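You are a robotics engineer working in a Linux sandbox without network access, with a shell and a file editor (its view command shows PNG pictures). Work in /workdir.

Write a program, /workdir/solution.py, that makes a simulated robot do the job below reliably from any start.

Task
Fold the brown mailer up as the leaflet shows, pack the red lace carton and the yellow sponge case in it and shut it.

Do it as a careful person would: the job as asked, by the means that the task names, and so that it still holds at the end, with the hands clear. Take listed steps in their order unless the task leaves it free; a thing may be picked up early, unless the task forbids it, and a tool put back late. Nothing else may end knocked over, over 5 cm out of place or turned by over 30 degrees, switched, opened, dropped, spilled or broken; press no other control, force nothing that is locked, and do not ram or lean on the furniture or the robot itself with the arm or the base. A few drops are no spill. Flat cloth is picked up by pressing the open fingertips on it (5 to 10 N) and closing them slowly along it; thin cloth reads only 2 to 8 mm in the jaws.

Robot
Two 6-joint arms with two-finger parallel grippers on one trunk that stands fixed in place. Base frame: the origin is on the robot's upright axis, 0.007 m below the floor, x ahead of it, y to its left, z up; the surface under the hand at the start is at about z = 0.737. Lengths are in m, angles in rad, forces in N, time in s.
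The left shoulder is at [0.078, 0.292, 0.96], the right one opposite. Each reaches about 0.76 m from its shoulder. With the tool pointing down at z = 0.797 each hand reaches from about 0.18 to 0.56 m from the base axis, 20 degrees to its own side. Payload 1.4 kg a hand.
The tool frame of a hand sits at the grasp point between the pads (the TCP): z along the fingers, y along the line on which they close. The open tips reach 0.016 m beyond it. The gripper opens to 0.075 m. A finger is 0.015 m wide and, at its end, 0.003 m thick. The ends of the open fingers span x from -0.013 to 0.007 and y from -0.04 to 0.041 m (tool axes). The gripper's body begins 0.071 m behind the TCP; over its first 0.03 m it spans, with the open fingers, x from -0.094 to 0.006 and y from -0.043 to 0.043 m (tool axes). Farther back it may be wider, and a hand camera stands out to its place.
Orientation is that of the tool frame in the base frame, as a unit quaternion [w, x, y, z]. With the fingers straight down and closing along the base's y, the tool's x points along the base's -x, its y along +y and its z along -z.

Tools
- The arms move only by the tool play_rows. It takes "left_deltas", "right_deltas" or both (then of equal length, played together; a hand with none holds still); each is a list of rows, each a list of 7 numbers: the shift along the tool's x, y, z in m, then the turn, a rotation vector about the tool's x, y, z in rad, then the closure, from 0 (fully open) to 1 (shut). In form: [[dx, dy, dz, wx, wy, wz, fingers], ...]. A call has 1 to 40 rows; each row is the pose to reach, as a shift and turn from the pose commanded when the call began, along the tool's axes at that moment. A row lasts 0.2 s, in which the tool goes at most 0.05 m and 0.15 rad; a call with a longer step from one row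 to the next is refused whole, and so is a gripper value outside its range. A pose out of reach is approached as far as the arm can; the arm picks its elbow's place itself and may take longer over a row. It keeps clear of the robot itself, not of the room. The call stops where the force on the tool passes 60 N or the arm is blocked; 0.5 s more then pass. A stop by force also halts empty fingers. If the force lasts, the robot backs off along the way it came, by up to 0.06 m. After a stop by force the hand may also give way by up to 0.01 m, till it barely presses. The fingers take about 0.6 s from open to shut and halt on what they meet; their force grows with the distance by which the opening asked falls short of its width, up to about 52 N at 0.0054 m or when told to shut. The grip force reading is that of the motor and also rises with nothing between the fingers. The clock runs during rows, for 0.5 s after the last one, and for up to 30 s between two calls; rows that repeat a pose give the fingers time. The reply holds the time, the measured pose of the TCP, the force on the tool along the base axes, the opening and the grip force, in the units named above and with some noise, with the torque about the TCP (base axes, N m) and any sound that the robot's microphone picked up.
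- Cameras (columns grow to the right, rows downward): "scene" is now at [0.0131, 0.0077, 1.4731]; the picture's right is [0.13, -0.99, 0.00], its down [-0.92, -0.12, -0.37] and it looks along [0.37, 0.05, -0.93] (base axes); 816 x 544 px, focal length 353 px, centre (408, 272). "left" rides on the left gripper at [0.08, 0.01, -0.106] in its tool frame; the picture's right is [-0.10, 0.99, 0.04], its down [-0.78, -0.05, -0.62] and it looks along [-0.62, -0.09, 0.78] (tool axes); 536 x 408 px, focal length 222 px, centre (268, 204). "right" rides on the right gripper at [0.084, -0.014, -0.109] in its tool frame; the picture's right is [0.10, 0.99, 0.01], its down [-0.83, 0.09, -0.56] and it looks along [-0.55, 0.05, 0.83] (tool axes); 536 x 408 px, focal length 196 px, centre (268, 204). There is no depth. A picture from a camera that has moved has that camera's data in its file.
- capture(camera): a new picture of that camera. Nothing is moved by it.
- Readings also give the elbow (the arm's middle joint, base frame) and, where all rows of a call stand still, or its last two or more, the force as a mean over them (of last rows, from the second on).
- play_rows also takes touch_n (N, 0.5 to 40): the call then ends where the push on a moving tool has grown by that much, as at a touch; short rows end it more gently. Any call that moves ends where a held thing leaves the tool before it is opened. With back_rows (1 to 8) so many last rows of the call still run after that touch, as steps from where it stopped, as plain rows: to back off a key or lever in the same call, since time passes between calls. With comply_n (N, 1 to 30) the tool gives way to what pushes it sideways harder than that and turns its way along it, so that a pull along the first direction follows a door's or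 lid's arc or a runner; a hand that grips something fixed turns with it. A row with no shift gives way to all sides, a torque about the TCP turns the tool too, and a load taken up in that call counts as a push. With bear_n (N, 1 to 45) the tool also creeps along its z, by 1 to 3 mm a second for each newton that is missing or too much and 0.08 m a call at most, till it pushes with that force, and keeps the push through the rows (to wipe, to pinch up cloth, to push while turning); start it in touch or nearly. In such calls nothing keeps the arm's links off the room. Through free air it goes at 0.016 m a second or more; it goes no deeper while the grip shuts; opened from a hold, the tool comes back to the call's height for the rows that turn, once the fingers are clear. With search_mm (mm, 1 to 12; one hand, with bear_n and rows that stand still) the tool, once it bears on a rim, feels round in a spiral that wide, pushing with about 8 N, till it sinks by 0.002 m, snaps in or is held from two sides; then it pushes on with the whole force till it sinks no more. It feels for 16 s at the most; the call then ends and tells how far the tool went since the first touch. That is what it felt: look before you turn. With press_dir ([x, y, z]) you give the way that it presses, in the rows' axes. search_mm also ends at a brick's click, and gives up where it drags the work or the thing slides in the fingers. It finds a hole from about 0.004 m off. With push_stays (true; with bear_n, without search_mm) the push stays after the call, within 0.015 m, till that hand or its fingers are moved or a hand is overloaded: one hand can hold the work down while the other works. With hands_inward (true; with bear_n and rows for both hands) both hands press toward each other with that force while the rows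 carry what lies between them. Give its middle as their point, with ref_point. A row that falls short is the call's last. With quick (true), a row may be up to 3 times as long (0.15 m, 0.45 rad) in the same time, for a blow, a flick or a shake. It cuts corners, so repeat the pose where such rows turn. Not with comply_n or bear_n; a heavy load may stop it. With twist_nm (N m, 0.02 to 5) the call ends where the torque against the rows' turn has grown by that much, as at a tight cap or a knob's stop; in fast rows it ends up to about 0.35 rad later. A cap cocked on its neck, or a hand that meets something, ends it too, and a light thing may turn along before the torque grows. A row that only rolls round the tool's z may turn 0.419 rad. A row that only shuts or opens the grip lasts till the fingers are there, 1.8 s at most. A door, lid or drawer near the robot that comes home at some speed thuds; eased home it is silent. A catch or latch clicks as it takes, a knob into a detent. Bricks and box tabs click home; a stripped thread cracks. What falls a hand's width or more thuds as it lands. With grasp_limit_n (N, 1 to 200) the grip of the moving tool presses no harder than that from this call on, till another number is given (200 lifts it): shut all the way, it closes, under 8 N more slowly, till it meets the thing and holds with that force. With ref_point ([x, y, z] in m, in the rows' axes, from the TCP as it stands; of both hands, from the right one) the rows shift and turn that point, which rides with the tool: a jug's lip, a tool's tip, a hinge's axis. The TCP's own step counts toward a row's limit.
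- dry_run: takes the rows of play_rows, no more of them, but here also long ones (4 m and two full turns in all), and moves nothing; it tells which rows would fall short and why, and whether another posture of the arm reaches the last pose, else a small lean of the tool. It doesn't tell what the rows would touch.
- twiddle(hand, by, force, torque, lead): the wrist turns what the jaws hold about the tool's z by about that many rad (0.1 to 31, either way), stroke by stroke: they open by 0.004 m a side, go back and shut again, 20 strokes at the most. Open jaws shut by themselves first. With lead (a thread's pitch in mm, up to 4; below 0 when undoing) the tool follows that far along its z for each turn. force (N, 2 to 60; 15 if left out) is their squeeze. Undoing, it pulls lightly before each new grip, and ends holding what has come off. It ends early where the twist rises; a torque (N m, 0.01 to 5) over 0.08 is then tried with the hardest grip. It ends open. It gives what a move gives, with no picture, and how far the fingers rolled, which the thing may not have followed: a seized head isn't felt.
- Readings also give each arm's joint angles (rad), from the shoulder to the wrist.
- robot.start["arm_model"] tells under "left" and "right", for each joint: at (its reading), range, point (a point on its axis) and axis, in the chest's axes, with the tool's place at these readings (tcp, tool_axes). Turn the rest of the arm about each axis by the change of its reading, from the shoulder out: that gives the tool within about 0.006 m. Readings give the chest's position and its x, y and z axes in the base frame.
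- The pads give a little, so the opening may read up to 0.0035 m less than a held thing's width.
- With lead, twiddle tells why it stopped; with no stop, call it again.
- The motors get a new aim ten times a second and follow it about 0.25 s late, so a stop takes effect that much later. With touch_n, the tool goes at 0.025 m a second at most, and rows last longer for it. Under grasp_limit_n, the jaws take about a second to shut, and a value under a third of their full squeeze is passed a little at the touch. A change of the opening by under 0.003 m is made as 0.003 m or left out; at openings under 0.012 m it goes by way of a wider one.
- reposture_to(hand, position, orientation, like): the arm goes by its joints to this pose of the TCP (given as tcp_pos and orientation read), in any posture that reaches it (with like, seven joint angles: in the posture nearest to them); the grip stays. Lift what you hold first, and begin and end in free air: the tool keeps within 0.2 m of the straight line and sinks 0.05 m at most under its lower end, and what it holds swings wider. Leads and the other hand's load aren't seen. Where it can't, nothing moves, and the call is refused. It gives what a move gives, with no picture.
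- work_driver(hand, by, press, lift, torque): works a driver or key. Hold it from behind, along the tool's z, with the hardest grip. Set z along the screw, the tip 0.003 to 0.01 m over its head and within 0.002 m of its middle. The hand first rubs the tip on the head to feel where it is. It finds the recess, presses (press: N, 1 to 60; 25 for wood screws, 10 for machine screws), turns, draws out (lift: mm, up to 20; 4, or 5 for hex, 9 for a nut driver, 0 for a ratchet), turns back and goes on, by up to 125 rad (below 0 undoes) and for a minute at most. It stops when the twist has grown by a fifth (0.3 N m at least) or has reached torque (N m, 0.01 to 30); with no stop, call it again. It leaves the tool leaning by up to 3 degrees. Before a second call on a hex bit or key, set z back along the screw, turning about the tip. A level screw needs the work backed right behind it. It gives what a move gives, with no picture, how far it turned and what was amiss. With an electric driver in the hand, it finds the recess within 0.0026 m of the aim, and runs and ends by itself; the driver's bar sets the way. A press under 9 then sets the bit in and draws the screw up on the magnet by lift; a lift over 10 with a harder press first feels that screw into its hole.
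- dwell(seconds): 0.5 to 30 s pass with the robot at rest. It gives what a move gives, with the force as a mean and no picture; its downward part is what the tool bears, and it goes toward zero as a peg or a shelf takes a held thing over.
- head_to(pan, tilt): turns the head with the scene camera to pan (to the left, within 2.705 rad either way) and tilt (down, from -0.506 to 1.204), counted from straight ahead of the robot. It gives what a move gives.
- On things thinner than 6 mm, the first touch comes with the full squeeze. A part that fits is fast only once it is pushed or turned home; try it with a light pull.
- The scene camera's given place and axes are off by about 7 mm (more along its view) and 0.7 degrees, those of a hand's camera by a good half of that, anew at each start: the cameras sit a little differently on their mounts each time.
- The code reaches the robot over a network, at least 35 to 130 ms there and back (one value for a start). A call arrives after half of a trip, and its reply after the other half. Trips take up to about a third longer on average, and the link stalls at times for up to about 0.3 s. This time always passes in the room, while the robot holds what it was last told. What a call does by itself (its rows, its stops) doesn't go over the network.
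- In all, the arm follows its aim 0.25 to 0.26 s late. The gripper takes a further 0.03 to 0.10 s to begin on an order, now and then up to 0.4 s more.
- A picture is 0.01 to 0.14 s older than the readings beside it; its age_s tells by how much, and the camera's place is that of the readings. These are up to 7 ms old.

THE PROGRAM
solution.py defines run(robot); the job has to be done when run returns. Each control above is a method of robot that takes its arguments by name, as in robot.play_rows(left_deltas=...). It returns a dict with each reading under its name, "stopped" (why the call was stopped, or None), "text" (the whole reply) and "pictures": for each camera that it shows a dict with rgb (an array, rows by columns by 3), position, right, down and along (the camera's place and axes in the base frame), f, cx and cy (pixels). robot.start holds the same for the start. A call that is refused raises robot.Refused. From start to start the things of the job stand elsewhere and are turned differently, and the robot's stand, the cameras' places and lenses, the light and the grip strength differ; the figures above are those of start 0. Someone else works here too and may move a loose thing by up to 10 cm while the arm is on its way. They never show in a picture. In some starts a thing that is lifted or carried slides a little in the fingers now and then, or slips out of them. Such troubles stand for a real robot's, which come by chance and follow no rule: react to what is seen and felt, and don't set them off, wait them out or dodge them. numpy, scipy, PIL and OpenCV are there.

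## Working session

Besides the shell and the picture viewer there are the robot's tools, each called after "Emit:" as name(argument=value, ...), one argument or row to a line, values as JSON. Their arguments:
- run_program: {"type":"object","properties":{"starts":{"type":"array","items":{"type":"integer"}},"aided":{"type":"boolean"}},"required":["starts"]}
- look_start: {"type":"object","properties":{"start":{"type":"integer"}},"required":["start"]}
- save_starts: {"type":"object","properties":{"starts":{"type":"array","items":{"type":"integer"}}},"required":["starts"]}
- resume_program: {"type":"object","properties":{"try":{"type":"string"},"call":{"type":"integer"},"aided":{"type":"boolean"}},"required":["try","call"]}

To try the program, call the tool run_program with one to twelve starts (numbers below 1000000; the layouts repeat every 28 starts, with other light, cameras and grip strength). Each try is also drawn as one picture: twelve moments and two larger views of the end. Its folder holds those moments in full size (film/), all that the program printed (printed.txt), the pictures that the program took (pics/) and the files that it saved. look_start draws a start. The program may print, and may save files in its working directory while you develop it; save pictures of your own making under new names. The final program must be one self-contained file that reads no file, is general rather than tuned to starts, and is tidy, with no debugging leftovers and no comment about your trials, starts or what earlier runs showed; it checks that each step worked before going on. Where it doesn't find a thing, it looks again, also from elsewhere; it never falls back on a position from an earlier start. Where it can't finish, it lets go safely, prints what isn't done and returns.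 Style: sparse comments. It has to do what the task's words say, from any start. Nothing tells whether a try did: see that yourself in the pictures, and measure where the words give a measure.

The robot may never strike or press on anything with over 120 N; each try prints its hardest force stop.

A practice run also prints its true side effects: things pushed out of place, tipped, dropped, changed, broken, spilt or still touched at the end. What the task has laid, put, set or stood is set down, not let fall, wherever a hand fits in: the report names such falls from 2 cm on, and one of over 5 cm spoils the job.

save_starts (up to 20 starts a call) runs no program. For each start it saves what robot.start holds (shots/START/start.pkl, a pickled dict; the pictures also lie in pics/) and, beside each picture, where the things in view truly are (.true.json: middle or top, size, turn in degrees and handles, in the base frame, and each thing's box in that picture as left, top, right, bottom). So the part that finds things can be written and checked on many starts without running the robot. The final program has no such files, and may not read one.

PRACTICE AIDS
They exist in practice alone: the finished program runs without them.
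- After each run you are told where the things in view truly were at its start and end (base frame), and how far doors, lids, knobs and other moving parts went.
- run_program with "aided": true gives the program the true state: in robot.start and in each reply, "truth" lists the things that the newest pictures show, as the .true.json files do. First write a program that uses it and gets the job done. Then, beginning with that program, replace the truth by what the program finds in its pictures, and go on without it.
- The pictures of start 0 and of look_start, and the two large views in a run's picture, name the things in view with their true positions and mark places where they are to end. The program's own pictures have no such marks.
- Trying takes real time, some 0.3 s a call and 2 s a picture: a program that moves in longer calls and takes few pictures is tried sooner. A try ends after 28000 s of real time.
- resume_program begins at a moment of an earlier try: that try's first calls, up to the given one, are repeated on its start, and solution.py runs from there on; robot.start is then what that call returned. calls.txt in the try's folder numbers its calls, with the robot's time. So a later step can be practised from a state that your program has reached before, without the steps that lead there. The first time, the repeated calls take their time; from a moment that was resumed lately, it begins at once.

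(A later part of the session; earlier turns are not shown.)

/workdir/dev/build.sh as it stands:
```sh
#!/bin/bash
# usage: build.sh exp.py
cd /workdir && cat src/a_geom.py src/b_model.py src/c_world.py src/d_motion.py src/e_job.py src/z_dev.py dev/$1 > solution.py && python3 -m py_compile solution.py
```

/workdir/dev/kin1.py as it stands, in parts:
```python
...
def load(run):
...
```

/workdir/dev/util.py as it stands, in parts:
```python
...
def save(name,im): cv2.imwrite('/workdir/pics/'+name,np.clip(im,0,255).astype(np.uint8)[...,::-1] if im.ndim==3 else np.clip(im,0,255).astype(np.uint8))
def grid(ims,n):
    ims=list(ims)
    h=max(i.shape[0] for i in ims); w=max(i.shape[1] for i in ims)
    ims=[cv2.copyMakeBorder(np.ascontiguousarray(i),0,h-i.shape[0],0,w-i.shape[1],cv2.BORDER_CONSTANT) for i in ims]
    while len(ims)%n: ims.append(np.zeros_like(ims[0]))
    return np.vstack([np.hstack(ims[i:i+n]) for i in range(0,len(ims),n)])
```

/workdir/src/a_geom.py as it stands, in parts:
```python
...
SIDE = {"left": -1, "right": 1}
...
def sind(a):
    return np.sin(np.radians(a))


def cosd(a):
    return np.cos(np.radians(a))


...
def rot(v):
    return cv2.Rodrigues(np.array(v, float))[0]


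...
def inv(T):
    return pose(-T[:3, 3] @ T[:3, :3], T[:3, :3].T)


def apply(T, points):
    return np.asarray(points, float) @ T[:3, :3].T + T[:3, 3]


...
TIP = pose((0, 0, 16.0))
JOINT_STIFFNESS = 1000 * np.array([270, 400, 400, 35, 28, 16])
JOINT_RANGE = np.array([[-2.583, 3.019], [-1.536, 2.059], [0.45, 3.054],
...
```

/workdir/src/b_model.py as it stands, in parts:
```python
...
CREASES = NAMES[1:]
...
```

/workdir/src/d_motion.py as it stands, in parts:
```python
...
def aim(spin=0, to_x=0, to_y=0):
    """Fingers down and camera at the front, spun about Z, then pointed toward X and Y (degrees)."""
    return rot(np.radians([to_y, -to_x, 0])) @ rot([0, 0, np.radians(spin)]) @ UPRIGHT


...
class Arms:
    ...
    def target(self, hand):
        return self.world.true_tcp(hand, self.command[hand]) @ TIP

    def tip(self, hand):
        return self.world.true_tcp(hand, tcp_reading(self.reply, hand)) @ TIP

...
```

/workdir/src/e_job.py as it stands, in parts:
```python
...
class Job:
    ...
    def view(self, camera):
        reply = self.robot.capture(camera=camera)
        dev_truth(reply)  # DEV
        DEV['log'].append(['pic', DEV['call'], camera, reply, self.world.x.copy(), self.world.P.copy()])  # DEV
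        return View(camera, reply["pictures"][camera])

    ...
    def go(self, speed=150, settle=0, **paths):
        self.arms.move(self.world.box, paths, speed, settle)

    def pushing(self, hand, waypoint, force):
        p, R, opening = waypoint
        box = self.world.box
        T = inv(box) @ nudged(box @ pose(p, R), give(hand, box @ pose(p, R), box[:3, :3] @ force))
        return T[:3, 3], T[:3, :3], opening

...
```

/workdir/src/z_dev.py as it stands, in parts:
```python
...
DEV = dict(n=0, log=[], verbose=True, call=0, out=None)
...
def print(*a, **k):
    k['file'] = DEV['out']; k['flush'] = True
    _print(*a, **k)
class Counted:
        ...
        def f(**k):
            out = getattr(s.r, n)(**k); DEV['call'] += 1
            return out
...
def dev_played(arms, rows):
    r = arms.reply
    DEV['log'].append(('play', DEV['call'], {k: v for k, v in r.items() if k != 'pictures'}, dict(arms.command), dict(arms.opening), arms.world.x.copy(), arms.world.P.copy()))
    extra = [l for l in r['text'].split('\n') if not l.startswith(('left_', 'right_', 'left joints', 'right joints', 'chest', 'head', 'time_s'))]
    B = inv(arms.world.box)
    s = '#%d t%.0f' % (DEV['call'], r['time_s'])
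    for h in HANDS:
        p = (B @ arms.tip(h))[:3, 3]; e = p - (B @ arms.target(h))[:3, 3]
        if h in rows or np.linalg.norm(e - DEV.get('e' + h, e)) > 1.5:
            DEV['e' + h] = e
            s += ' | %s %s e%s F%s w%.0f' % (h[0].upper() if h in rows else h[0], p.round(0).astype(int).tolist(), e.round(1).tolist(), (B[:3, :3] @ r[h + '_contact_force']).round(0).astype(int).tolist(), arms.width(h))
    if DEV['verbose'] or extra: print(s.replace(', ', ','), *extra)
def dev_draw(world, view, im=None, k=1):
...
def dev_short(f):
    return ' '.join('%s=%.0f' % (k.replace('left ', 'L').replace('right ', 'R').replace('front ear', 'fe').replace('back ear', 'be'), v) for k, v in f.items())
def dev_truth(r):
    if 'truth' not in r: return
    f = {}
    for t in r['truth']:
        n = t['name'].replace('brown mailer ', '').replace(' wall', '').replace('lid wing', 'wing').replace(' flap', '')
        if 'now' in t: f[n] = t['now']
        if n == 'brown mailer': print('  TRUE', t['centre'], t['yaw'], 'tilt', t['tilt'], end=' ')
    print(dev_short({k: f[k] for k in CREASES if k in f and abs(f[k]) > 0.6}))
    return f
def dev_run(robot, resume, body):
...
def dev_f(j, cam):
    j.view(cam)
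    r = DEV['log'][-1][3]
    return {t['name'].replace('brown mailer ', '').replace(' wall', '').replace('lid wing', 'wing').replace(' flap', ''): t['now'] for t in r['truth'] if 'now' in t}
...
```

```bash
cd /workdir && tail -3 runs/014_start13/calls.txt | cut -c1-150; cat > dev/x.py <<'E'
def body(j):
    R=aim(0,-20,0)
    def P(x,z): return ((x,-92,z),R,0)
    def ang(): return dev_f(j,'right').get('right front ear',-1)
    def arc(a,r=40): return P(105+r*cosd(a)+4*sind(a),1.5+r*sind(a)-4*cosd(a))
    for top,wait in ((109,10),(130,0),(150,0),(165,0),(180,0),(180,10)):
        print('top',top,wait)
        j.go(80,0,right=[P(190,90),P(180,25)])
        j.go(80,1,right=[arc(a) for a in np.linspace(50,top,6)])
        if wait: j.robot.dwell(seconds=wait)
        ang()
        j.go(80,0,right=[arc(a) for a in np.linspace(top,50,4)]+[P(190,50)])
        ang()
    print('back')
    j.go(80,0,right=[P(190,90),P(40,90),P(40,30),P(100,40),P(130,30),P(140,15)])
    ang()
    j.go(80,0,right=[P(100,40),P(60,40),P(60,90),P(190,90)])
    ang()
def run(robot): dev_run(robot, ('014_start13',56), body)
E
dev/build.sh x.py
```

```text
54 60.1 s capture
55 90.7 s dwell
56 90.8 s capture
```

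Emit:
resume_program(
  try="014_start13",
  call=56,
  aided=true,
)

```text
start 13: the program ran to its end; ended at 169 s after 36 calls; force stops 0; side effects: mailer front is still touched; picture: runs/015_start13/film.png
truly, at the start (base frame, m): brown mailer middle [0.386, 0.013, 0.733], turned -95.0 degrees; red lace carton middle [0.41, 0.41, 0.741], turned 165.0 degrees; brown mailer inside top [0.39, 0.013, 0.735], turned -95.0 degrees; yellow sponge case middle [0.406, -0.316, 0.741], turned -24.0 degrees; brown mailer right front ear middle [0.278, -0.113, 0.733], turned to -0.0 degrees (shut 90.0, open 0.0); brown mailer left wall top middle [0.402, 0.187, 0.733], turned to 0.0 degrees (shut 90.0, open 0.0); brown mailer left outer wall middle [0.399, 0.152, 0.733], turned to 0.0 degrees (shut 90.0, open 0.0); brown mailer left front ear middle [0.302, 0.156, 0.733], turned to -0.0 degrees (shut 90.0, open 0.0); brown mailer right outer wall middle [0.374, -0.126, 0.733], turned to 0.0 degrees (shut 90.0, open 0.0); brown mailer left inner wall middle [0.405, 0.221, 0.733], turned to 0.0 degrees (shut 90.0, open 0.0); brown mailer right wall top middle [0.371, -0.161, 0.733], turned to 0.0 degrees (shut 90.0, open 0.0); brown mailer right inner wall middle [0.368, -0.195, 0.733], turned to 0.0 degrees (shut 90.0, open 0.0); brown mailer front wall middle [0.289, 0.022, 0.733], turned to 0.0 degrees (shut 90.0, open 0.0); brown mailer left back ear middle [0.495, 0.139, 0.733], turned to 0.0 degrees (shut 90.0, open 0.0); brown mailer right back ear middle [0.471, -0.13, 0.733], turned to 0.0 degrees (shut 90.0, open 0.0); brown mailer back wall middle [0.484, 0.004, 0.733], turned to -0.0 degrees (shut 90.0, open 0.0)
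truly, at the end (base frame, m): brown mailer middle [0.386, 0.011, 0.733], turned -95.0 degrees; red lace carton middle [0.41, 0.41, 0.741], turned 165.0 degrees; brown mailer inside top [0.39, 0.01, 0.735], turned -95.0 degrees; yellow sponge case middle [0.406, -0.316, 0.741], turned -24.0 degrees; brown mailer front wall middle [0.288, 0.019, 0.733], turned to 0.0 degrees (shut 90.0, open 0.0); brown mailer left front ear middle [0.302, 0.154, 0.733], turned to 0.0 degrees (shut 90.0, open 0.0); brown mailer right front ear middle [0.278, -0.101, 0.759], turned to 57.8 degrees (shut 90.0, open 0.0); brown mailer left outer wall middle [0.398, 0.15, 0.733], turned to 0.0 degrees (shut 90.0, open 0.0); brown mailer right inner wall middle [0.366, -0.198, 0.733], turned to -0.0 degrees (shut 90.0, open 0.0); brown mailer right wall top middle [0.37, -0.164, 0.733], turned to -0.0 degrees (shut 90.0, open 0.0); brown mailer right outer wall middle [0.373, -0.129, 0.733], turned to 0.0 degrees (shut 90.0, open 0.0); brown mailer left wall top middle [0.402, 0.185, 0.733], turned to -0.0 degrees (shut 90.0, open 0.0); brown mailer left inner wall middle [0.405, 0.219, 0.733], turned to -0.0 degrees (shut 90.0, open 0.0); brown mailer back wall middle [0.483, 0.002, 0.733], turned to -0.0 degrees (shut 90.0, open 0.0); brown mailer left back ear middle [0.494, 0.136, 0.733], turned to -0.0 degrees (shut 90.0, open 0.0); brown mailer right back ear middle [0.47, -0.133, 0.733], turned to -0.0 degrees (shut 90.0, open 0.0)
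truly, parts that move: brown mailer right front ear turns from 90 (shut) to 0 (open) degrees: -0 at the start, -0 to 170.5 on the way, 57.8 at the end; brown mailer left wall top turns from 90 (shut) to 0 (open) degrees: 0 at the start, 0 to 0 on the way, -0 at the end; brown mailer left outer wall turns from 90 (shut) to 0 (open) degrees: 0 at the start, 0 to 0 on the way, 0 at the end; brown mailer left front ear turns from 90 (shut) to 0 (open) degrees: -0 at the start, -0 to -0 on the way, 0 at the end; brown mailer right outer wall turns from 90 (shut) to 0 (open) degrees: 0 at the start, 0 to 0 on the way, 0 at the end; brown mailer left inner wall turns from 90 (shut) to 0 (open) degrees: 0 at the start, 0 to 0 on the way, -0 at the end; brown mailer right wall top turns from 90 (shut) to 0 (open) degrees: 0 at the start, 0 to 0 on the way, -0 at the end; brown mailer right inner wall turns from 90 (shut) to 0 (open) degrees: 0 at the start, 0 to 0 on the way, -0 at the end
```

```bash
cd /workdir && dev/log
```

```text
/workdir/runs/015_start13
top 109 10
#57 t93 | R [180,-94,27] e[0.5,-1.7,1.8] F[0,0,2] w0
#58 t96 | R [97,-93,40] e[1.3,-1.4,-0.4] F[3,-2,1] w0
  TRUE [0.386, 0.012, 0.733] -95.0 tilt 0 Rfe=104
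#61 t108 | R [189,-92,50] e[-0.8,0.4,0.2] F[-1,3,-2] w0
  TRUE [0.386, 0.012, 0.733] -95.0 tilt 0 Rfe=59
top 130 0
#63 t111 | R [181,-92,25] e[1.0,-0.2,-0.1] F[1,0,4] w0
#64 t113 | R [84,-93,34] e[1.3,-1.3,-0.3] F[-1,4,-2] w0
  TRUE [0.386, 0.011, 0.733] -95.0 tilt 0 Rfe=123
#66 t116 | R [191,-91,50] e[1.3,1.2,-0.1] F[-1,2,-2] w0
  TRUE [0.386, 0.011, 0.733] -95.0 tilt 0 Rfe=64
top 150 0
#68 t118 | R [181,-92,26] e[1.0,0.1,0.6] F[0,-1,2] w0
#69 t121 | R [73,-94,26] e[0.4,-1.6,0.8] F[2,-1,2] w0
  TRUE [0.386, 0.011, 0.733] -95.0 tilt 0 Rfe=142
#71 t124 | R [189,-91,50] e[-0.7,1.4,-0.0] F[-1,4,-2] w0
  TRUE [0.386, 0.011, 0.733] -95.0 tilt 0 Rfe=73
top 165 0
#73 t126 | R [181,-92,26] e[1.1,-0.2,1.3] F[1,-1,2] w0
#74 t128 | R [68,-93,18] e[0.3,-1.0,1.8] F[2,-1,3] w0
  TRUE [0.386, 0.011, 0.733] -95.0 tilt 0 Rfe=155
#76 t131 | R [190,-91,49] e[-0.4,1.1,-0.6] F[-1,1,1] w0
  TRUE [0.386, 0.011, 0.733] -95.0 tilt 0 Rfe=80
top 180 0
#78 t133 | R [181,-92,25] e[0.6,-0.4,0.5] F[1,0,2] w0
#79 t137 | R [64,-93,8] e[-0.5,-0.9,2.0] F[2,-1,3] w0
  TRUE [0.386, 0.011, 0.733] -95.0 tilt 0 Rfe=170
#81 t140 | R [191,-91,51] e[0.8,0.8,1.0] F[-1,2,-2] w0
  TRUE [0.386, 0.011, 0.733] -95.0 tilt 0 Rfe=89
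top 180 10
#83 t142 | R [179,-92,27] e[-0.7,0.4,1.8] F[1,-2,3] w0
#84 t145 | R [65,-92,7] e[0.3,-0.3,1.7] F[2,-2,2] w0
  TRUE [0.386, 0.011, 0.733] -95.0 tilt 0 Rfe=170
#87 t159 | R [190,-91,50] e[-0.3,1.5,-0.3] F[-1,3,-1] w0
  TRUE [0.386, 0.011, 0.733] -95.0 tilt 0 Rfe=103
back
#89 t164 | R [139,-91,16] e[-0.8,0.6,1.1] F[0,0,4] w0
  TRUE [0.386, 0.011, 0.733] -95.0 tilt 0 Rfe=26
#91 t169 | R [189,-92,90] e[-0.6,0.4,-0.4] F[-2,3,-2] w0
  TRUE [0.386, 0.011, 0.733] -95.0 tilt 0 Rfe=58
```

```bash
cd /workdir && sed -i 's/\[270, 400, 400, 35, 28, 16\]/[270, 400, 400, 25, 18, 14]/' src/a_geom.py && cat > dev/x.py <<'E'
def pad(p,R,w,toward):
    y=R[:,1]*np.sign(R[:,1]@toward)
    return (np.array(p)+y*w/2,R,w)
def pry(j,h,name,X,Y,tilt,follow,F,w=40):
    s=SIDE[h]; print('PRY',name,tilt,follow,F)
    DEV['verbose']=False
    def P(x,z,t,fx=0,fz=0): return j.pushing(h,pad((s*x,Y,z),aim(0,-s*t,10),w,(-s,0,0)),(s*fx,0,fz))
    def where(): return apply(inv(j.world.box)@j.arms.tip(h),[0,-s*w/2,0])*[s,1,1]
    def ang():
        o=DEV['out']; DEV['out']=open('/dev/null','w'); f=dev_f(j,h); DEV['out']=o
        return dev_short({k:v for k,v in f.items() if abs(v)>.6 and (k.startswith(h) or ' ' not in k)})
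    go=lambda v,n,p: j.go(v,n,**{h:p})
    go(150,0,[P(X+12,60,tilt)])
    go(80,1,[P(X+12,10,tilt),P(X+10,-7,tilt)]); a=where()
    go(20,1,[P(X-10,-6,tilt)]); x0,_,z0=where(); print('  touch',a,where(),j.arms.reply[h+'_contact_force'])
    for a in (5,10,16,24,32,40):
        go(20,0,[P(x0-63+63*cosd(a),z0+63*sind(a),tilt-follow*a,-F*cosd(a),-F*sind(a))])
        print('  ',a,where(),j.arms.reply[h+'_contact_force'],ang())
    go(80,0,[P(X+15,60,tilt)]); print('  rest',ang())
def body(j):
    L=aim(0,25,0)
    j.go(left=[((-70,0,60),L,0)],right=[((200,-92,60),aim(0,-20,0),40)])
    j.go(60,1,left=[((-70,0,10),L,0),((-70,0,-12),L,0)])
    pry(j,'right','inner',240,0,10,1,4)
    pry(j,'right','fe',168,-92,20,1,4)
    pry(j,'right','be',168,92,0,1,4)
    j.go(left=[((-70,0,60),L,0),((-200,0,80),L,40)],right=[((150,0,120),aim(0,-25,0),0)])
    L=aim(0,-25,0)
    j.go(80,1,right=[((70,0,100),L,0),((70,0,10),L,0),((70,0,-12),L,0)])
    pry(j,'left','inner',240,0,0,0,4)
    pry(j,'left','fe',168,-92,0,0.5,7)
    pry(j,'left','be',168,92,-10,0,4)
def run(robot): dev_run(robot, ('006_start13',17), body)
E
dev/build.sh x.py
```

```text
(no output)
```

Emit:
resume_program(
  try="006_start13",
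  call=17,
  aided=true,
)

```text
start 13: the program ran to its end; ended at 38 s after 21 calls; force stops 0; side effects: mailer is still touched; picture: runs/016_start13/film.png
truly, at the start (base frame, m): brown mailer middle [0.386, 0.013, 0.733], turned -95.0 degrees; red lace carton middle [0.41, 0.41, 0.741], turned 165.0 degrees; brown mailer inside top [0.39, 0.013, 0.735], turned -95.0 degrees; yellow sponge case middle [0.406, -0.316, 0.741], turned -24.0 degrees; brown mailer right front ear middle [0.278, -0.113, 0.733], turned to -0.0 degrees (shut 90.0, open 0.0); brown mailer left wall top middle [0.402, 0.187, 0.733], turned to 0.0 degrees (shut 90.0, open 0.0); brown mailer left outer wall middle [0.399, 0.152, 0.733], turned to 0.0 degrees (shut 90.0, open 0.0); brown mailer left front ear middle [0.302, 0.156, 0.733], turned to -0.0 degrees (shut 90.0, open 0.0); brown mailer right outer wall middle [0.374, -0.126, 0.733], turned to 0.0 degrees (shut 90.0, open 0.0); brown mailer left inner wall middle [0.405, 0.221, 0.733], turned to 0.0 degrees (shut 90.0, open 0.0); brown mailer right wall top middle [0.371, -0.161, 0.733], turned to 0.0 degrees (shut 90.0, open 0.0); brown mailer right inner wall middle [0.368, -0.195, 0.733], turned to 0.0 degrees (shut 90.0, open 0.0); brown mailer front wall middle [0.289, 0.022, 0.733], turned to 0.0 degrees (shut 90.0, open 0.0); brown mailer left back ear middle [0.495, 0.139, 0.733], turned to 0.0 degrees (shut 90.0, open 0.0); brown mailer right back ear middle [0.471, -0.13, 0.733], turned to 0.0 degrees (shut 90.0, open 0.0); brown mailer back wall middle [0.484, 0.004, 0.733], turned to -0.0 degrees (shut 90.0, open 0.0)
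truly, at the end (base frame, m): brown mailer middle [0.386, 0.013, 0.733], turned -95.0 degrees; red lace carton middle [0.41, 0.41, 0.741], turned 165.0 degrees; brown mailer inside top [0.39, 0.012, 0.735], turned -95.0 degrees; yellow sponge case middle [0.406, -0.316, 0.741], turned -24.0 degrees; brown mailer right front ear middle [0.278, -0.113, 0.733], turned to -0.0 degrees (shut 90.0, open 0.0); brown mailer left outer wall middle [0.399, 0.152, 0.733], turned to 0.0 degrees (shut 90.0, open 0.0); brown mailer left wall top middle [0.402, 0.187, 0.733], turned to -0.0 degrees (shut 90.0, open 0.0); brown mailer right wall top middle [0.371, -0.161, 0.733], turned to -0.0 degrees (shut 90.0, open 0.0); brown mailer right outer wall middle [0.374, -0.127, 0.733], turned to -0.0 degrees (shut 90.0, open 0.0); brown mailer right inner wall middle [0.368, -0.196, 0.733], turned to -0.0 degrees (shut 90.0, open 0.0); brown mailer left back ear middle [0.495, 0.138, 0.733], turned to 0.0 degrees (shut 90.0, open 0.0); brown mailer left front ear middle [0.302, 0.156, 0.733], turned to 0.0 degrees (shut 90.0, open 0.0); brown mailer back wall middle [0.484, 0.004, 0.733], turned to 0.0 degrees (shut 90.0, open 0.0); brown mailer front wall middle [0.289, 0.021, 0.733], turned to 0.0 degrees (shut 90.0, open 0.0); brown mailer left inner wall middle [0.405, 0.221, 0.733], turned to -0.0 degrees (shut 90.0, open 0.0); brown mailer right back ear middle [0.471, -0.13, 0.733], turned to -0.0 degrees (shut 90.0, open 0.0)
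truly, parts that move: brown mailer right front ear turns from 90 (shut) to 0 (open) degrees: -0 at the start, -0 to -0 on the way, -0 at the end; brown mailer left wall top turns from 90 (shut) to 0 (open) degrees: 0 at the start, 0 to 0 on the way, -0 at the end; brown mailer left outer wall turns from 90 (shut) to 0 (open) degrees: 0 at the start, 0 to 0 on the way, 0 at the end; brown mailer left front ear turns from 90 (shut) to 0 (open) degrees: -0 at the start, -0 to -0 on the way, 0 at the end; brown mailer right outer wall turns from 90 (shut) to 0 (open) degrees: 0 at the start, 0 to 0 on the way, -0 at the end; brown mailer left inner wall turns from 90 (shut) to 0 (open) degrees: 0 at the start, 0 to 0 on the way, -0 at the end; brown mailer right wall top turns from 90 (shut) to 0 (open) degrees: 0 at the start, 0 to 0 on the way, -0 at the end; brown mailer right inner wall turns from 90 (shut) to 0 (open) degrees: 0 at the start, 0 to 0 on the way, -0 at the end
```

```bash
cd /workdir && dev/log
```

```text
/workdir/runs/016_start13
#18 t19 | L [-70,1,61] e[0.0,1.2,1.5] F[-2,-6,2] w0 | R [201,-92,60] e[1.0,0.2,0.2] F[-2,4,-1] w40
#19 t22 | L [-69,-2,1] e[1.4,-1.5,13.0] F[-9,-2,22] w0
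PRY inner 10 1 4
  touch [249.9  -1.2  -3.9] [247.7  -1.5  -4. ] [2.1, -5.5, 15.9]
   5 [240.3   0.7   0.9] [2.0, -0.5, -1.8] 
   10 [237.5   1.1   6. ] [-3.4, -1.4, 1.7] 
   16 [235.5   0.9  12. ] [-3.9, -1.2, 1.6] 
   24 [232.4   1.4  18.7] [-2.3, -0.9, -0.8] 
   32 [228.4   1.3  25.8] [-2.9, -3.1, 1.2] 
   40 [224.2   0.4  32.1] [-4.1, -4.7, 2.8] 
  rest 
PRY fe 20 1 4
#38 t38 | R [162,-92,20] e[3.2,0.1,20.6] F[-1,0,4] w40 right hand out of reach, approached as far as the arm can: row 4 (row 4: the arm would meet the robot's body; short by 0.003 m and 0.0 
Traceback (most recent call last):
  File "solution.py", line 643, in dev_run
    body(job)
  File "solution.py", line 681, in body
    pry(j,'right','fe',168,-92,20,1,4)
  File "solution.py", line 670, in pry
    go(80,1,[P(X+12,10,tilt),P(X+10,-7,tilt)]); a=where()
  File "solution.py", line 668, in <lambda>
    go=lambda v,n,p: j.go(v,n,**{h:p})
  File "solution.py", line 537, in go
    self.arms.move(self.world.box, paths, speed, settle)
  File "solution.py", line 498, in move
    self.play({h: r[i:i + 40] for h, r in rows.items()}, options)
  File "solution.py", line 514, in play
    raise Failed("a move fell short: " + str(self.reply["stopped"] or "out of reach"))
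<run_path>.Failed: a move fell short: out of reach
```

```bash
cd /workdir && python3 - <<'E'
s=open('dev/x.py').read()
s=s.replace("aim(0,-s*t,10)","aim(0,-s*t,10*(Y>50))")
s=s.replace("go(20,1,[P(X-10,-6,tilt)])","go(20,1,[P(X+10,a[2]-.5,tilt),P(X-16,a[2]-.5,tilt)])")
s=s.replace("P(X+10,-7,tilt)","P(X+10,-6,tilt)")
open('dev/x.py','w').write(s)
E
dev/build.sh x.py
```

```text
(no output)
```

Emit:
resume_program(
  try="006_start13",
  call=17,
  aided=true,
)

```text
start 13: the program ran to its end; ended at 61 s after 49 calls; force stops 0; side effects: mailer is still touched; picture: runs/017_start13/film.png
truly, at the start (base frame, m): brown mailer middle [0.386, 0.013, 0.733], turned -95.0 degrees; red lace carton middle [0.41, 0.41, 0.741], turned 165.0 degrees; brown mailer inside top [0.39, 0.013, 0.735], turned -95.0 degrees; yellow sponge case middle [0.406, -0.316, 0.741], turned -24.0 degrees; brown mailer right front ear middle [0.278, -0.113, 0.733], turned to -0.0 degrees (shut 90.0, open 0.0); brown mailer left wall top middle [0.402, 0.187, 0.733], turned to 0.0 degrees (shut 90.0, open 0.0); brown mailer left outer wall middle [0.399, 0.152, 0.733], turned to 0.0 degrees (shut 90.0, open 0.0); brown mailer left front ear middle [0.302, 0.156, 0.733], turned to -0.0 degrees (shut 90.0, open 0.0); brown mailer right outer wall middle [0.374, -0.126, 0.733], turned to 0.0 degrees (shut 90.0, open 0.0); brown mailer left inner wall middle [0.405, 0.221, 0.733], turned to 0.0 degrees (shut 90.0, open 0.0); brown mailer right wall top middle [0.371, -0.161, 0.733], turned to 0.0 degrees (shut 90.0, open 0.0); brown mailer right inner wall middle [0.368, -0.195, 0.733], turned to 0.0 degrees (shut 90.0, open 0.0); brown mailer front wall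 middle [0.289, 0.022, 0.733], turned to 0.0 degrees (shut 90.0, open 0.0); brown mailer left back ear middle [0.495, 0.139, 0.733], turned to 0.0 degrees (shut 90.0, open 0.0); brown mailer right back ear middle [0.471, -0.13, 0.733], turned to 0.0 degrees (shut 90.0, open 0.0); brown mailer back wall middle [0.484, 0.004, 0.733], turned to -0.0 degrees (shut 90.0, open 0.0)
truly, at the end (base frame, m): brown mailer middle [0.386, 0.012, 0.733], turned -95.0 degrees; red lace carton middle [0.41, 0.41, 0.741], turned 165.0 degrees; brown mailer inside top [0.39, 0.012, 0.735], turned -95.0 degrees; yellow sponge case middle [0.406, -0.316, 0.741], turned -24.0 degrees; brown mailer right back ear middle [0.471, -0.13, 0.733], turned to 0.0 degrees (shut 90.0, open 0.0); brown mailer left outer wall middle [0.399, 0.152, 0.733], turned to 0.0 degrees (shut 90.0, open 0.0); brown mailer left wall top middle [0.402, 0.187, 0.733], turned to -0.0 degrees (shut 90.0, open 0.0); brown mailer right outer wall middle [0.374, -0.127, 0.733], turned to 0.3 degrees (shut 90.0, open 0.0); brown mailer right lid wing middle [0.571, -0.125, 0.733], turned to 0.0 degrees (shut 90.0, open 0.0); brown mailer back wall middle [0.484, 0.004, 0.733], turned to 0.0 degrees (shut 90.0, open 0.0); brown mailer left back ear middle [0.495, 0.138, 0.733], turned to 0.0 degrees (shut 90.0, open 0.0); brown mailer left front ear middle [0.302, 0.155, 0.733], turned to 0.0 degrees (shut 90.0, open 0.0); brown mailer right wall top middle [0.371, -0.162, 0.734], turned to -0.2 degrees (shut 90.0, open 0.0); brown mailer front wall middle [0.289, 0.021, 0.733], turned to 0.0 degrees (shut 90.0, open 0.0); brown mailer left inner wall middle [0.405, 0.221, 0.733], turned to -0.0 degrees (shut 90.0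, open 0.0); brown mailer right inner wall middle [0.368, -0.196, 0.734], turned to -0.0 degrees (shut 90.0, open 0.0)
truly, parts that move: brown mailer right front ear turns from 90 (shut) to 0 (open) degrees: -0 at the start, -0 to -0 on the way, -0 at the end; brown mailer left wall top turns from 90 (shut) to 0 (open) degrees: 0 at the start, 0 to 0 on the way, -0 at the end; brown mailer left outer wall turns from 90 (shut) to 0 (open) degrees: 0 at the start, 0 to 0 on the way, 0 at the end; brown mailer left front ear turns from 90 (shut) to 0 (open) degrees: -0 at the start, -0 to -0 on the way, 0 at the end; brown mailer right outer wall turns from 90 (shut) to 0 (open) degrees: 0 at the start, 0 to 4.4 on the way, 0.3 at the end; brown mailer left inner wall turns from 90 (shut) to 0 (open) degrees: 0 at the start, 0 to 0 on the way, -0 at the end; brown mailer right wall top turns from 90 (shut) to 0 (open) degrees: 0 at the start, -0.2 to 7 on the way, -0.2 at the end; brown mailer right inner wall turns from 90 (shut) to 0 (open) degrees: 0 at the start, 0 to 6.9 on the way, -0 at the end
  r = _umath_linalg.det(a, signature=signature)
```

```bash
cd /workdir && dev/log
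```

```text
/workdir/runs/017_start13
#18 t19 | L [-70,1,61] e[0.0,1.2,1.5] F[-2,-6,2] w0 | R [201,-92,60] e[1.0,0.2,0.2] F[-2,4,-1] w40
#19 t22 | L [-69,-2,1] e[1.4,-1.5,13.0] F[-9,-2,22] w0
PRY inner 10 1 4
  touch [250.4  -0.7  -4. ] [236.3  -1.   -3.8] [-3.2, -4.7, 4.0]
   5 [236.7  -0.6   0.2] [-2.6, -5.0, -1.0] Router=2
   10 [236.1  -0.6   6.7] [-4.1, -4.5, 1.6] Rinner=1 Rtop=2 Router=3
   16 [235.2  -0.7  13. ] [-4.1, -4.9, 1.6] Rinner=3 Rtop=3 Router=4
   24 [232.9  -0.9  22.1] [-4.4, -5.4, 2.3] Rinner=7 Rtop=7 Router=4
   32 [219.2   1.4  25.3] [5.8, 2.3, -2.9] 
   40 [212.6   1.   31.6] [-2.0, -2.7, 0.0] 
  rest 
PRY fe 20 1 4
  touch [178.9 -91.6  -3.8] [174.8 -92.7  -3.9] [5.3, -9.7, 22.2]
   5 [167.  -89.7   1.4] [0.0, 0.3, -2.0] 
   10 [164.9 -90.9   6.8] [-0.8, -0.6, -2.0] 
   16 [162.2 -89.1  13.8] [-3.5, -2.7, 1.3] 
   24 [159.7 -89.6  20. ] [-2.3, -2.0, 0.5] 
   32 [155.5 -90.3  27.5] [-3.5, -5.2, 2.2] 
   40 [150.6 -90.7  31.9] [-1.7, -4.3, 0.2] 
  rest 
PRY be 0 1 4
  touch [178.   91.6   0.2] [157.7  91.3   2.6] [-3.1, -3.0, 4.7]
   5 [145.3  93.8   7.5] [-7.4, -3.7, 0.8] 
   10 [145.   93.1  12.6] [-7.8, -3.9, 1.2] 
   16 [143.8  92.2  17.9] [-8.2, -4.6, 1.5] 
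   24 [141.9  92.6  24.8] [6.2, 3.2, -1.3] 
   32 [138.9  92.3  30.7] [-2.5, -1.7, 1.3] 
Traceback (most recent call last):
  File "solution.py", line 643, in dev_run
    body(job)
  File "solution.py", line 682, in body
    pry(j,'right','be',168,92,0,1,4)
  File "solution.py", line 673, in pry
    go(20,0,[P(x0-63+63*cosd(a),z0+63*sind(a),tilt-follow*a,-F*cosd(a),-F*sind(a))])
  File "solution.py", line 668, in <lambda>
    go=lambda v,n,p: j.go(v,n,**{h:p})
  File "solution.py", line 537, in go
    self.arms.move(self.world.box, paths, speed, settle)
  File "solution.py", line 487, in move
    twist = between(T, frame @ pose(p, R))
  File "solution.py", line 65, in between
    return np.r_[B[:3, 3] - A[:3, 3], rotvec(B[:3, :3] @ A[:3, :3].T)]
  File "solution.py", line 38, in rotvec
    return Rotation.from_matrix(R).as_rotvec()
  File "scipy/spatial/transform/_rotation.pyx", line 1159, in scipy.spatial.transform._rotation.Rotation.from_matrix
numpy.linalg.LinAlgError: SVD did not converge
```

```bash
cd /workdir && python3 - <<'E'
import pickle
L=pickle.load(open('runs/014_start13/log.pkl','rb'))
for e in L[1:]:
    r=e[2] if e[0]=='play' else e[3]
    if e[1]>20 and e[1]<38: print(e[0],e[1],r['time_s'],len(r.get('truth',[])),[t['now'] for t in r.get('truth',[]) if 'right front ear' in t['name']])
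E
ls runs/014_start13/pics | head -50 | tr '\n' ' '; python3 - <<'E'
import sys; sys.path.insert(0,'/workdir/dev')
from util import *
fs=sorted(glob.glob('/workdir/runs/017_start13/pics/*right.png'))
print(fs)
ims=[cv2.imread(f)[...,::-1] for f in fs[-17:-13]]
save('a.jpg',grid([cv2.resize((255*(im[::-1,::-1][130:330,170:430]/255.)**.7).astype(np.uint8),None,fx=2.2,fy=2.2,interpolation=cv2.INTER_CUBIC) for im in ims],2))
E
```

```text
play 21 26.4 16 [0.0]
play 22 27.4 16 [0.0]
022_right.json 022_right.png 029_right.json 029_right.png 031_right.json 031_right.png 034_right.json 034_right.png 036_right.json 036_right.png 042_right.json 042_right.png 044_right.json 044_right.png 046_right.json 046_right.png 048_right.json 048_right.png 051_right.json 051_right.png 053_right.json 053_right.png 055_right.json 055_right.png 057_right.json 057_right.png 059_right.json 059_right.png 062_right.json 062_right.png 065_right.json 065_right.png 068_right.json 068_right.png ['/workdir/runs/017_start13/pics/022_right.png', '/workdir/runs/017_start13/pics/031_right.png', '/workdir/runs/017_start13/pics/033_right.png', '/workdir/runs/017_start13/pics/035_right.png', '/workdir/runs/017_start13/pics/037_right.png', '/workdir/runs/017_start13/pics/039_right.png', '/workdir/runs/017_start13/pics/042_right.png', '/workdir/runs/017_start13/pics/044_right.png', '/workdir/runs/017_start13/pics/050_right.png', '/workdir/runs/017_start13/pics/052_right.png', '/workdir/runs/017_start13/pics/055_right.png', '/workdir/runs/017_start13/pics/057_right.png', '/workdir/runs/017_start13/pics/059_right.png', '/workdir/runs/017_start13/pics/061_right.png', '/workdir/runs/017_start13/pics/064_right.png', '/workdir/runs/017_start13/pics/070_right.png', '/workdir/runs/017_start13/pics/072_right.png', '/workdir/runs/017_start13/pics/074_right.png',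 '/workdir/runs/017_start13/pics/076_right.png', '/workdir/runs/017_start13/pics/079_right.png']Traceback (most recent call last):
  File "<stdin>", line 5, in <module>
KeyError: 'time_s'
```

View /workdir/pics/a.jpg

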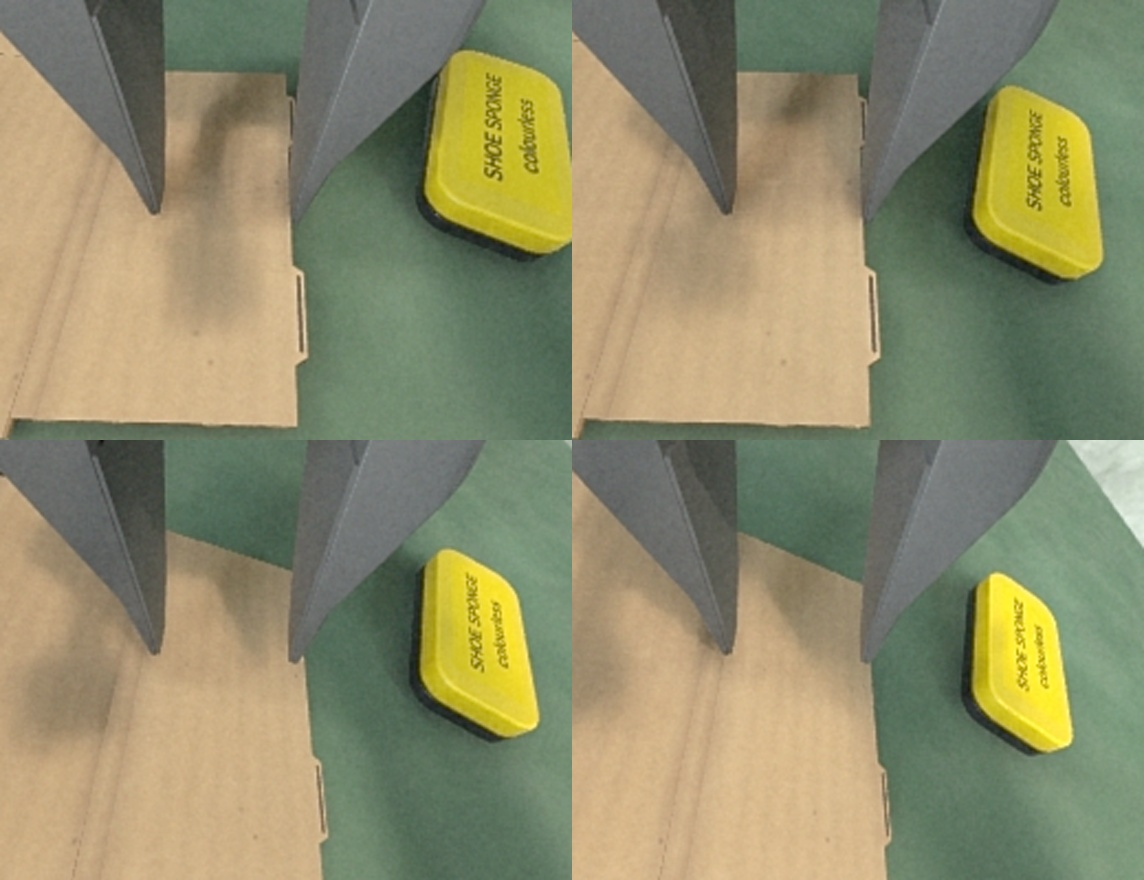

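```bash
cd /workdir && python3 - <<'E'
s=open('src/z_dev.py').read()
s=s.replace("""    if DEV['verbose'] or extra: print(s.replace(', ', ','), *extra)""","""    f = dev_names(r.get('truth', [])); was = DEV.setdefault('f', {})
    ch = {k: f[k] for k in CREASES if k in f and abs(f[k] - was.get(k, 0)) > 0.9}; was.update(ch)
    if DEV['verbose'] or extra: print(s.replace(', ', ','), dev_short(ch), *extra)
def dev_names(truth):
    return {t['name'].replace('brown mailer ', '').replace(' wall', '').replace('lid wing', 'wing').replace(' flap', ''): t['now'] for t in truth if 'now' in t}""")
s=s.replace("e.round(1).tolist()","e.round(0).astype(int).tolist()")
s=s.replace("""    print(dev_short({k: f[k] for k in CREASES if k in f and abs(f[k]) > 0.6}))""","""    print(dev_short({k: f[k] for k in CREASES if k in f and abs(f[k]) > 0.6})); DEV.setdefault('f', {}).update(f)""")
open('src/z_dev.py','w').write(s)
E
cat > dev/x.py <<'E'
def pad(p,R,w,toward):
    y=R[:,1]*np.sign(R[:,1]@toward)
    return (np.array(p)+y*w/2,R,w)
def pry(j,h,name,X,Y,r,tilt,F,w=60,ty=0):
    s=SIDE[h]; print('PRY',name,tilt,F)
    def P(x,z,t,fx=0,fz=0): return j.pushing(h,pad((s*x,Y,z),rot([0,np.radians(s*t),0])@aim(0,0,ty),w,(-s,0,0)),(s*fx,0,fz))
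    def lower(q,d): return (q[0]-[0,0,d],*q[1:])
    go=lambda v,n,p: j.go(v,n,**{h:p})
    try:
        go(150,0,[P(X+8,70,tilt),P(X+8,10,tilt)]); j.view(h)
        go(30,0,[P(X+7,-10,tilt),lower(P(X-3,0,tilt,-F),12)])
        for aa in ((0,5,10),(15,20,25),(30,35,40)):
            go(12,0,[lower(P(X-3-r+r*cosd(a),r*sind(a),tilt-a,-F*cosd(a),-F*sind(a)),3) for a in aa])
    except Exception as e: print(repr(e))
    T=inv(j.world.box)@j.arms.target(h)
    go(80,0,[(T[:3,3]+[s*35,0,10],T[:3,:3],w),P(X+15,70,tilt)])
def body(j):
    L=aim(0,25,0)
    j.go(left=[((-80,0,60),L,0)],right=[((200,-92,60),aim(0,-20,0),40)])
    j.go(60,1,left=[((-80,0,10),L,0),((-80,0,-12),L,0)])
    pry(j,'right','fe',168,-92,63,15,6)
    pry(j,'right','be',168,92,63,15,6,ty=15)
    pry(j,'right','inner',240,0,80,15,6)
    j.go(left=[((-70,0,60),L,0),((-200,0,80),L,40)],right=[((150,0,120),aim(0,-25,0),0)])
    L=aim(0,-25,0)
    j.go(80,1,right=[((70,0,100),L,0),((70,0,10),L,0),((70,0,-12),L,0)])
    pry(j,'left','fe',168,-92,63,8,6,75)
    pry(j,'left','be',168,92,63,15,6,0,ty=15)
    pry(j,'left','inner',240,0,80,15,6,0)
def run(robot): dev_run(robot, ('006_start13',17), body)
E
dev/build.sh x.py
```

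```text
(no output)
```

Emit:
resume_program(
  try="006_start13",
  call=17,
  aided=true,
)

```text
start 13: the program ran to its end; ended at 98 s after 46 calls; force stops 0; side effects: mailer is still touched; picture: runs/018_start13/film.png
truly, at the start (base frame, m): brown mailer middle [0.386, 0.013, 0.733], turned -95.0 degrees; red lace carton middle [0.41, 0.41, 0.741], turned 165.0 degrees; brown mailer inside top [0.39, 0.013, 0.735], turned -95.0 degrees; yellow sponge case middle [0.406, -0.316, 0.741], turned -24.0 degrees; brown mailer right front ear middle [0.278, -0.113, 0.733], turned to -0.0 degrees (shut 90.0, open 0.0); brown mailer left wall top middle [0.402, 0.187, 0.733], turned to 0.0 degrees (shut 90.0, open 0.0); brown mailer left outer wall middle [0.399, 0.152, 0.733], turned to 0.0 degrees (shut 90.0, open 0.0); brown mailer left front ear middle [0.302, 0.156, 0.733], turned to -0.0 degrees (shut 90.0, open 0.0); brown mailer right outer wall middle [0.374, -0.126, 0.733], turned to 0.0 degrees (shut 90.0, open 0.0); brown mailer left inner wall middle [0.405, 0.221, 0.733], turned to 0.0 degrees (shut 90.0, open 0.0); brown mailer right wall top middle [0.371, -0.161, 0.733], turned to 0.0 degrees (shut 90.0, open 0.0); brown mailer right inner wall middle [0.368, -0.195, 0.733], turned to 0.0 degrees (shut 90.0, open 0.0); brown mailer front wall middle [0.289, 0.022, 0.733], turned to 0.0 degrees (shut 90.0, open 0.0); brown mailer left back ear middle [0.495, 0.139, 0.733], turned to 0.0 degrees (shut 90.0, open 0.0); brown mailer right back ear middle [0.471, -0.13, 0.733], turned to 0.0 degrees (shut 90.0, open 0.0); brown mailer back wall middle [0.484, 0.004, 0.733], turned to -0.0 degrees (shut 90.0, open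 0.0)
truly, at the end (base frame, m): brown mailer middle [0.386, 0.013, 0.733], turned -95.0 degrees; red lace carton middle [0.41, 0.41, 0.741], turned 165.0 degrees; brown mailer inside top [0.39, 0.012, 0.735], turned -95.0 degrees; yellow sponge case middle [0.406, -0.316, 0.741], turned -24.0 degrees; brown mailer right outer wall middle [0.374, -0.127, 0.733], turned to 0.1 degrees (shut 90.0, open 0.0); brown mailer left inner wall middle [0.405, 0.221, 0.734], turned to -0.2 degrees (shut 90.0, open 0.0); brown mailer right wall top middle [0.371, -0.161, 0.733], turned to -0.2 degrees (shut 90.0, open 0.0); brown mailer right front ear middle [0.278, -0.113, 0.733], turned to 0.1 degrees (shut 90.0, open 0.0); brown mailer right back ear middle [0.471, -0.13, 0.738], turned to 8.7 degrees (shut 90.0, open 0.0); brown mailer left wall top middle [0.402, 0.187, 0.734], turned to -0.3 degrees (shut 90.0, open 0.0); brown mailer front wall middle [0.289, 0.022, 0.733], turned to 0.0 degrees (shut 90.0, open 0.0); brown mailer back wall middle [0.484, 0.004, 0.733], turned to 0.0 degrees (shut 90.0, open 0.0); brown mailer right inner wall middle [0.368, -0.196, 0.733], turned to 0.0 degrees (shut 90.0, open 0.0); brown mailer left outer wall middle [0.399, 0.152, 0.734], turned to 0.6 degrees (shut 90.0, open 0.0); brown mailer left back ear middle [0.495, 0.138, 0.737], turned to 6.5 degrees (shut 90.0, open 0.0); brown mailer left front ear middle [0.302, 0.156, 0.735], turned to 2.7 degrees (shut 90.0, open 0.0)
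truly, parts that move: brown mailer right front ear turns from 90 (shut) to 0 (open) degrees: -0 at the start, -0 to 9.2 on the way, 0.1 at the end; brown mailer left wall top turns from 90 (shut) to 0 (open) degrees: 0 at the start, -0.3 to 9.3 on the way, -0.3 at the end; brown mailer left outer wall turns from 90 (shut) to 0 (open) degrees: 0 at the start, 0 to 4 on the way, 0.6 at the end; brown mailer left front ear turns from 90 (shut) to 0 (open) degrees: -0 at the start, -0 to 7.5 on the way, 2.7 at the end; brown mailer right outer wall turns from 90 (shut) to 0 (open) degrees: 0 at the start, 0 to 3.2 on the way, 0.1 at the end; brown mailer left inner wall turns from 90 (shut) to 0 (open) degrees: 0 at the start, -0.2 to 9 on the way, -0.2 at the end; brown mailer right wall top turns from 90 (shut) to 0 (open) degrees: 0 at the start, -0.2 to 2.5 on the way, -0.2 at the end; brown mailer right inner wall turns from 90 (shut) to 0 (open) degrees: 0 at the start, 0 to 2.2 on the way, 0 at the end
```

```bash
cd /workdir && dev/log
```

```text
/workdir/runs/018_start13
#18 t19 | L [-81,1,62] e[-1,1,2] F[0,1,0] w0 | R [200,-92,61] e[0,0,1] F[0,-3,2] w40 
#19 t22 | L [-79,-1,1] e[1,-1,13] F[-10,-2,24] w0 
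PRY fe 15 6
#20 t23 | R [146,-93,20] e[-1,-1,2] F[0,-2,3] w60 
  TRUE [0.386, 0.013, 0.733] -95.0 tilt 0 
#22 t25 | R [144,-94,2] e[21,-5,2] F[12,2,31] w60 
#23 t27 | R [133,-93,10] e[14,-4,-2] F[8,-3,2] w60 Rfe=9
#24 t28 | R [114,-88,17] e[0,0,0] F[3,-1,0] w60 Rfe=0
#25 t30 | R [108,-90,19] e[0,0,1] F[4,-2,1] w60 
#26 t32 | R [154,-91,77] e[0,1,-1] F[-2,5,-2] w60 
PRY be 15 6
#27 t34 | R [146,92,19] e[-1,0,1] F[-1,2,0] w60 
  TRUE [0.386, 0.013, 0.733] -95.0 tilt 0 
#29 t37 | R [141,90,4] e[20,-2,4] F[11,-5,25] w60 
#30 t38 | R [133,91,10] e[15,-1,-2] F[1,6,-2] w60 Rbe=6
#31 t40 | R [129,91,18] e[16,-2,1] F[2,5,0] w60 Rbe=21
#32 t41 | R [111,91,20] e[3,0,1] F[7,-6,2] w60 Rbe=9
#33 t43 | R [155,93,77] e[1,1,-1] F[1,-6,0] w60 
PRY inner 15 6
#34 t45 | R [219,2,19] e[0,2,1] F[0,-1,1] w60 
  TRUE [0.386, 0.013, 0.733] -95.0 tilt 0 Rbe=9
#36 t47 | R [215,-1,2] e[20,-2,3] F[10,2,23] w60 
#37 t50 | R [206,0,13] e[14,-2,-2] F[4,1,-2] w60 Router=3 Rtop=2 Rinner=2
#38 t51 | R [188,3,23] e[2,1,0] F[3,-4,2] w60 Router=0 Rtop=-0 Rinner=0
#39 t53 | R [176,3,30] e[-1,0,1] F[3,-4,0] w60 
#40 t55 | R [227,0,77] e[1,0,-1] F[-1,0,0] w60 
#41 t58 | L [-200,0,80] e[0,0,0] F[0,-6,0] w40 | R [152,0,119] e[2,0,-1] F[1,0,-2] w0 
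#42 t61 | R [69,-2,-1] e[-1,-2,11] F[8,-3,17] w0 
PRY fe 8 6
#43 t63 | L [-138,-92,15] e[1,0,0] F[0,-1,3] w75 
  TRUE [0.386, 0.012, 0.733] -95.0 tilt 0 Rbe=9
#45 t65 | L [-135,-93,1] e[-21,-3,6] F[-6,1,31] w75 
#46 t67 | L [-126,-93,7] e[-14,-4,1] F[-7,-3,2] w75 Lfe=8
#47 t68 | L [-119,-94,14] e[-11,-4,6] F[-5,-3,6] w75 Lfe=3
#48 t69 | L [-115,-93,23] e[-10,-4,13] F[0,1,18] w74 
#49 t72 | L [-148,-92,75] e[-2,0,0] F[2,4,-2] w75 
PRY be 15 6
#50 t74 | L [-176,92,10] e[0,0,0] F[1,-3,3] w0 
  TRUE [0.386, 0.013, 0.733] -95.0 tilt 0 Rbe=9
#52 t77 | L [-171,91,-1] e[-21,-1,8] F[-14,-4,26] w0 
#53 t79 | L [-166,93,6] e[-18,1,-3] F[-6,-2,0] w0 Lbe=3
#54 t80 | L [-162,93,24] e[-19,1,3] F[-5,2,2] w0 Lbe=19
#55 t82 | L [-136,91,32] e[0,-1,1] F[-3,-5,0] w0 Lbe=6
#56 t84 | L [-184,92,69] e[-1,0,-1] F[0,0,-1] w0 
PRY inner 15 6
#57 t86 | L [-249,0,11] e[-1,0,1] F[0,-3,2] w0 
  TRUE [0.386, 0.013, 0.733] -95.0 tilt 0 Lfe=3 Lbe=6 Rbe=9
#59 t89 | L [-242,-1,-3] e[-19,0,7] F[-12,0,24] w0 
#60 t91 | L [-239,1,10] e[-18,1,-2] F[-7,6,-4] w0 Louter=2 Ltop=2 Linner=2
#61 t94 | L [-234,1,30] e[-19,0,2] F[-6,1,0] w0 Louter=4 Ltop=9 Linner=9
#62 t96 | L [-206,1,42] e[-1,-1,0] F[-4,-7,1] w0 Louter=1 Ltop=-0 Linner=-0
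#63 t98 | L [-256,2,70] e[-1,2,0] F[1,-3,-1] w0 
```

```bash
cd /workdir && cat > dev/x.py <<'E'
def pad(p,R,w,toward):
    y=R[:,1]*np.sign(R[:,1]@toward)
    return (np.array(p)+y*w/2,R,w)
def pry(j,h,name,X,Y,r,tilt,F,w=60,ty=0):
    s=SIDE[h]
    def P(x,z,t,fx=0,fz=0): return j.pushing(h,pad((s*x,Y,z),rot([0,np.radians(s*t),0])@aim(0,0,ty),w,(-s,0,0)),(s*fx,0,fz))
    def lower(q,d): return (q[0]-[0,0,d],*q[1:])
    def where(): return apply(inv(j.world.box)@j.arms.tip(h),[0,-s*w/2,0])*[s,1,1]
    go=lambda v,n,p: j.go(v,n,**{h:p})
    X+=3*(w==0)
    try:
        go(100,0,[P(X+8,15,tilt)])
        go(50,0,[P(X+7,-10,tilt),lower(P(X-3,0,tilt,-F),12)]); out=[where()]
        go(12,0,[lower(P(X-3-r+r*cosd(a),r*sind(a),tilt,-F*cosd(a),-F*sind(a)),3) for a in (0,7)]); out.append(where())
        out.append(dev_names(j.arms.reply['truth']).get(name))
        for k in range(3): out.append(dev_names(j.robot.dwell(seconds=2)['truth']).get(name))
        print('w',w,'tilt',tilt,'ty',ty,'F',F,*out,where())
    except Exception as e: print(repr(e))
    go(80,0,[P(X+8,15,tilt)])
def body(j):
    L=aim(0,25,0)
    j.go(left=[((-80,0,60),L,0)],right=[((200,-85,60),aim(0,-20,0),40)])
    j.go(60,1,left=[((-80,0,10),L,0),((-80,0,-12),L,0)])
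    j.view('right'); DEV['verbose']=False
    for w,tilts in ((0,(-10,0,10,20)),(60,(7,15,25))):
        for t in tilts:
            for F in (2,7):
                pry(j,'right','right front ear',168,-85,63,t,F,w)
    for ty in (-20,-10):
        pry(j,'right','right front ear',168,-85,63,7,4,0,ty)
        pry(j,'right','right front ear',168,-85,63,10,4,60,ty)
def run(robot): dev_run(robot, ('006_start13',17), body)
E
dev/build.sh x.py
```

```text
(no output)
```

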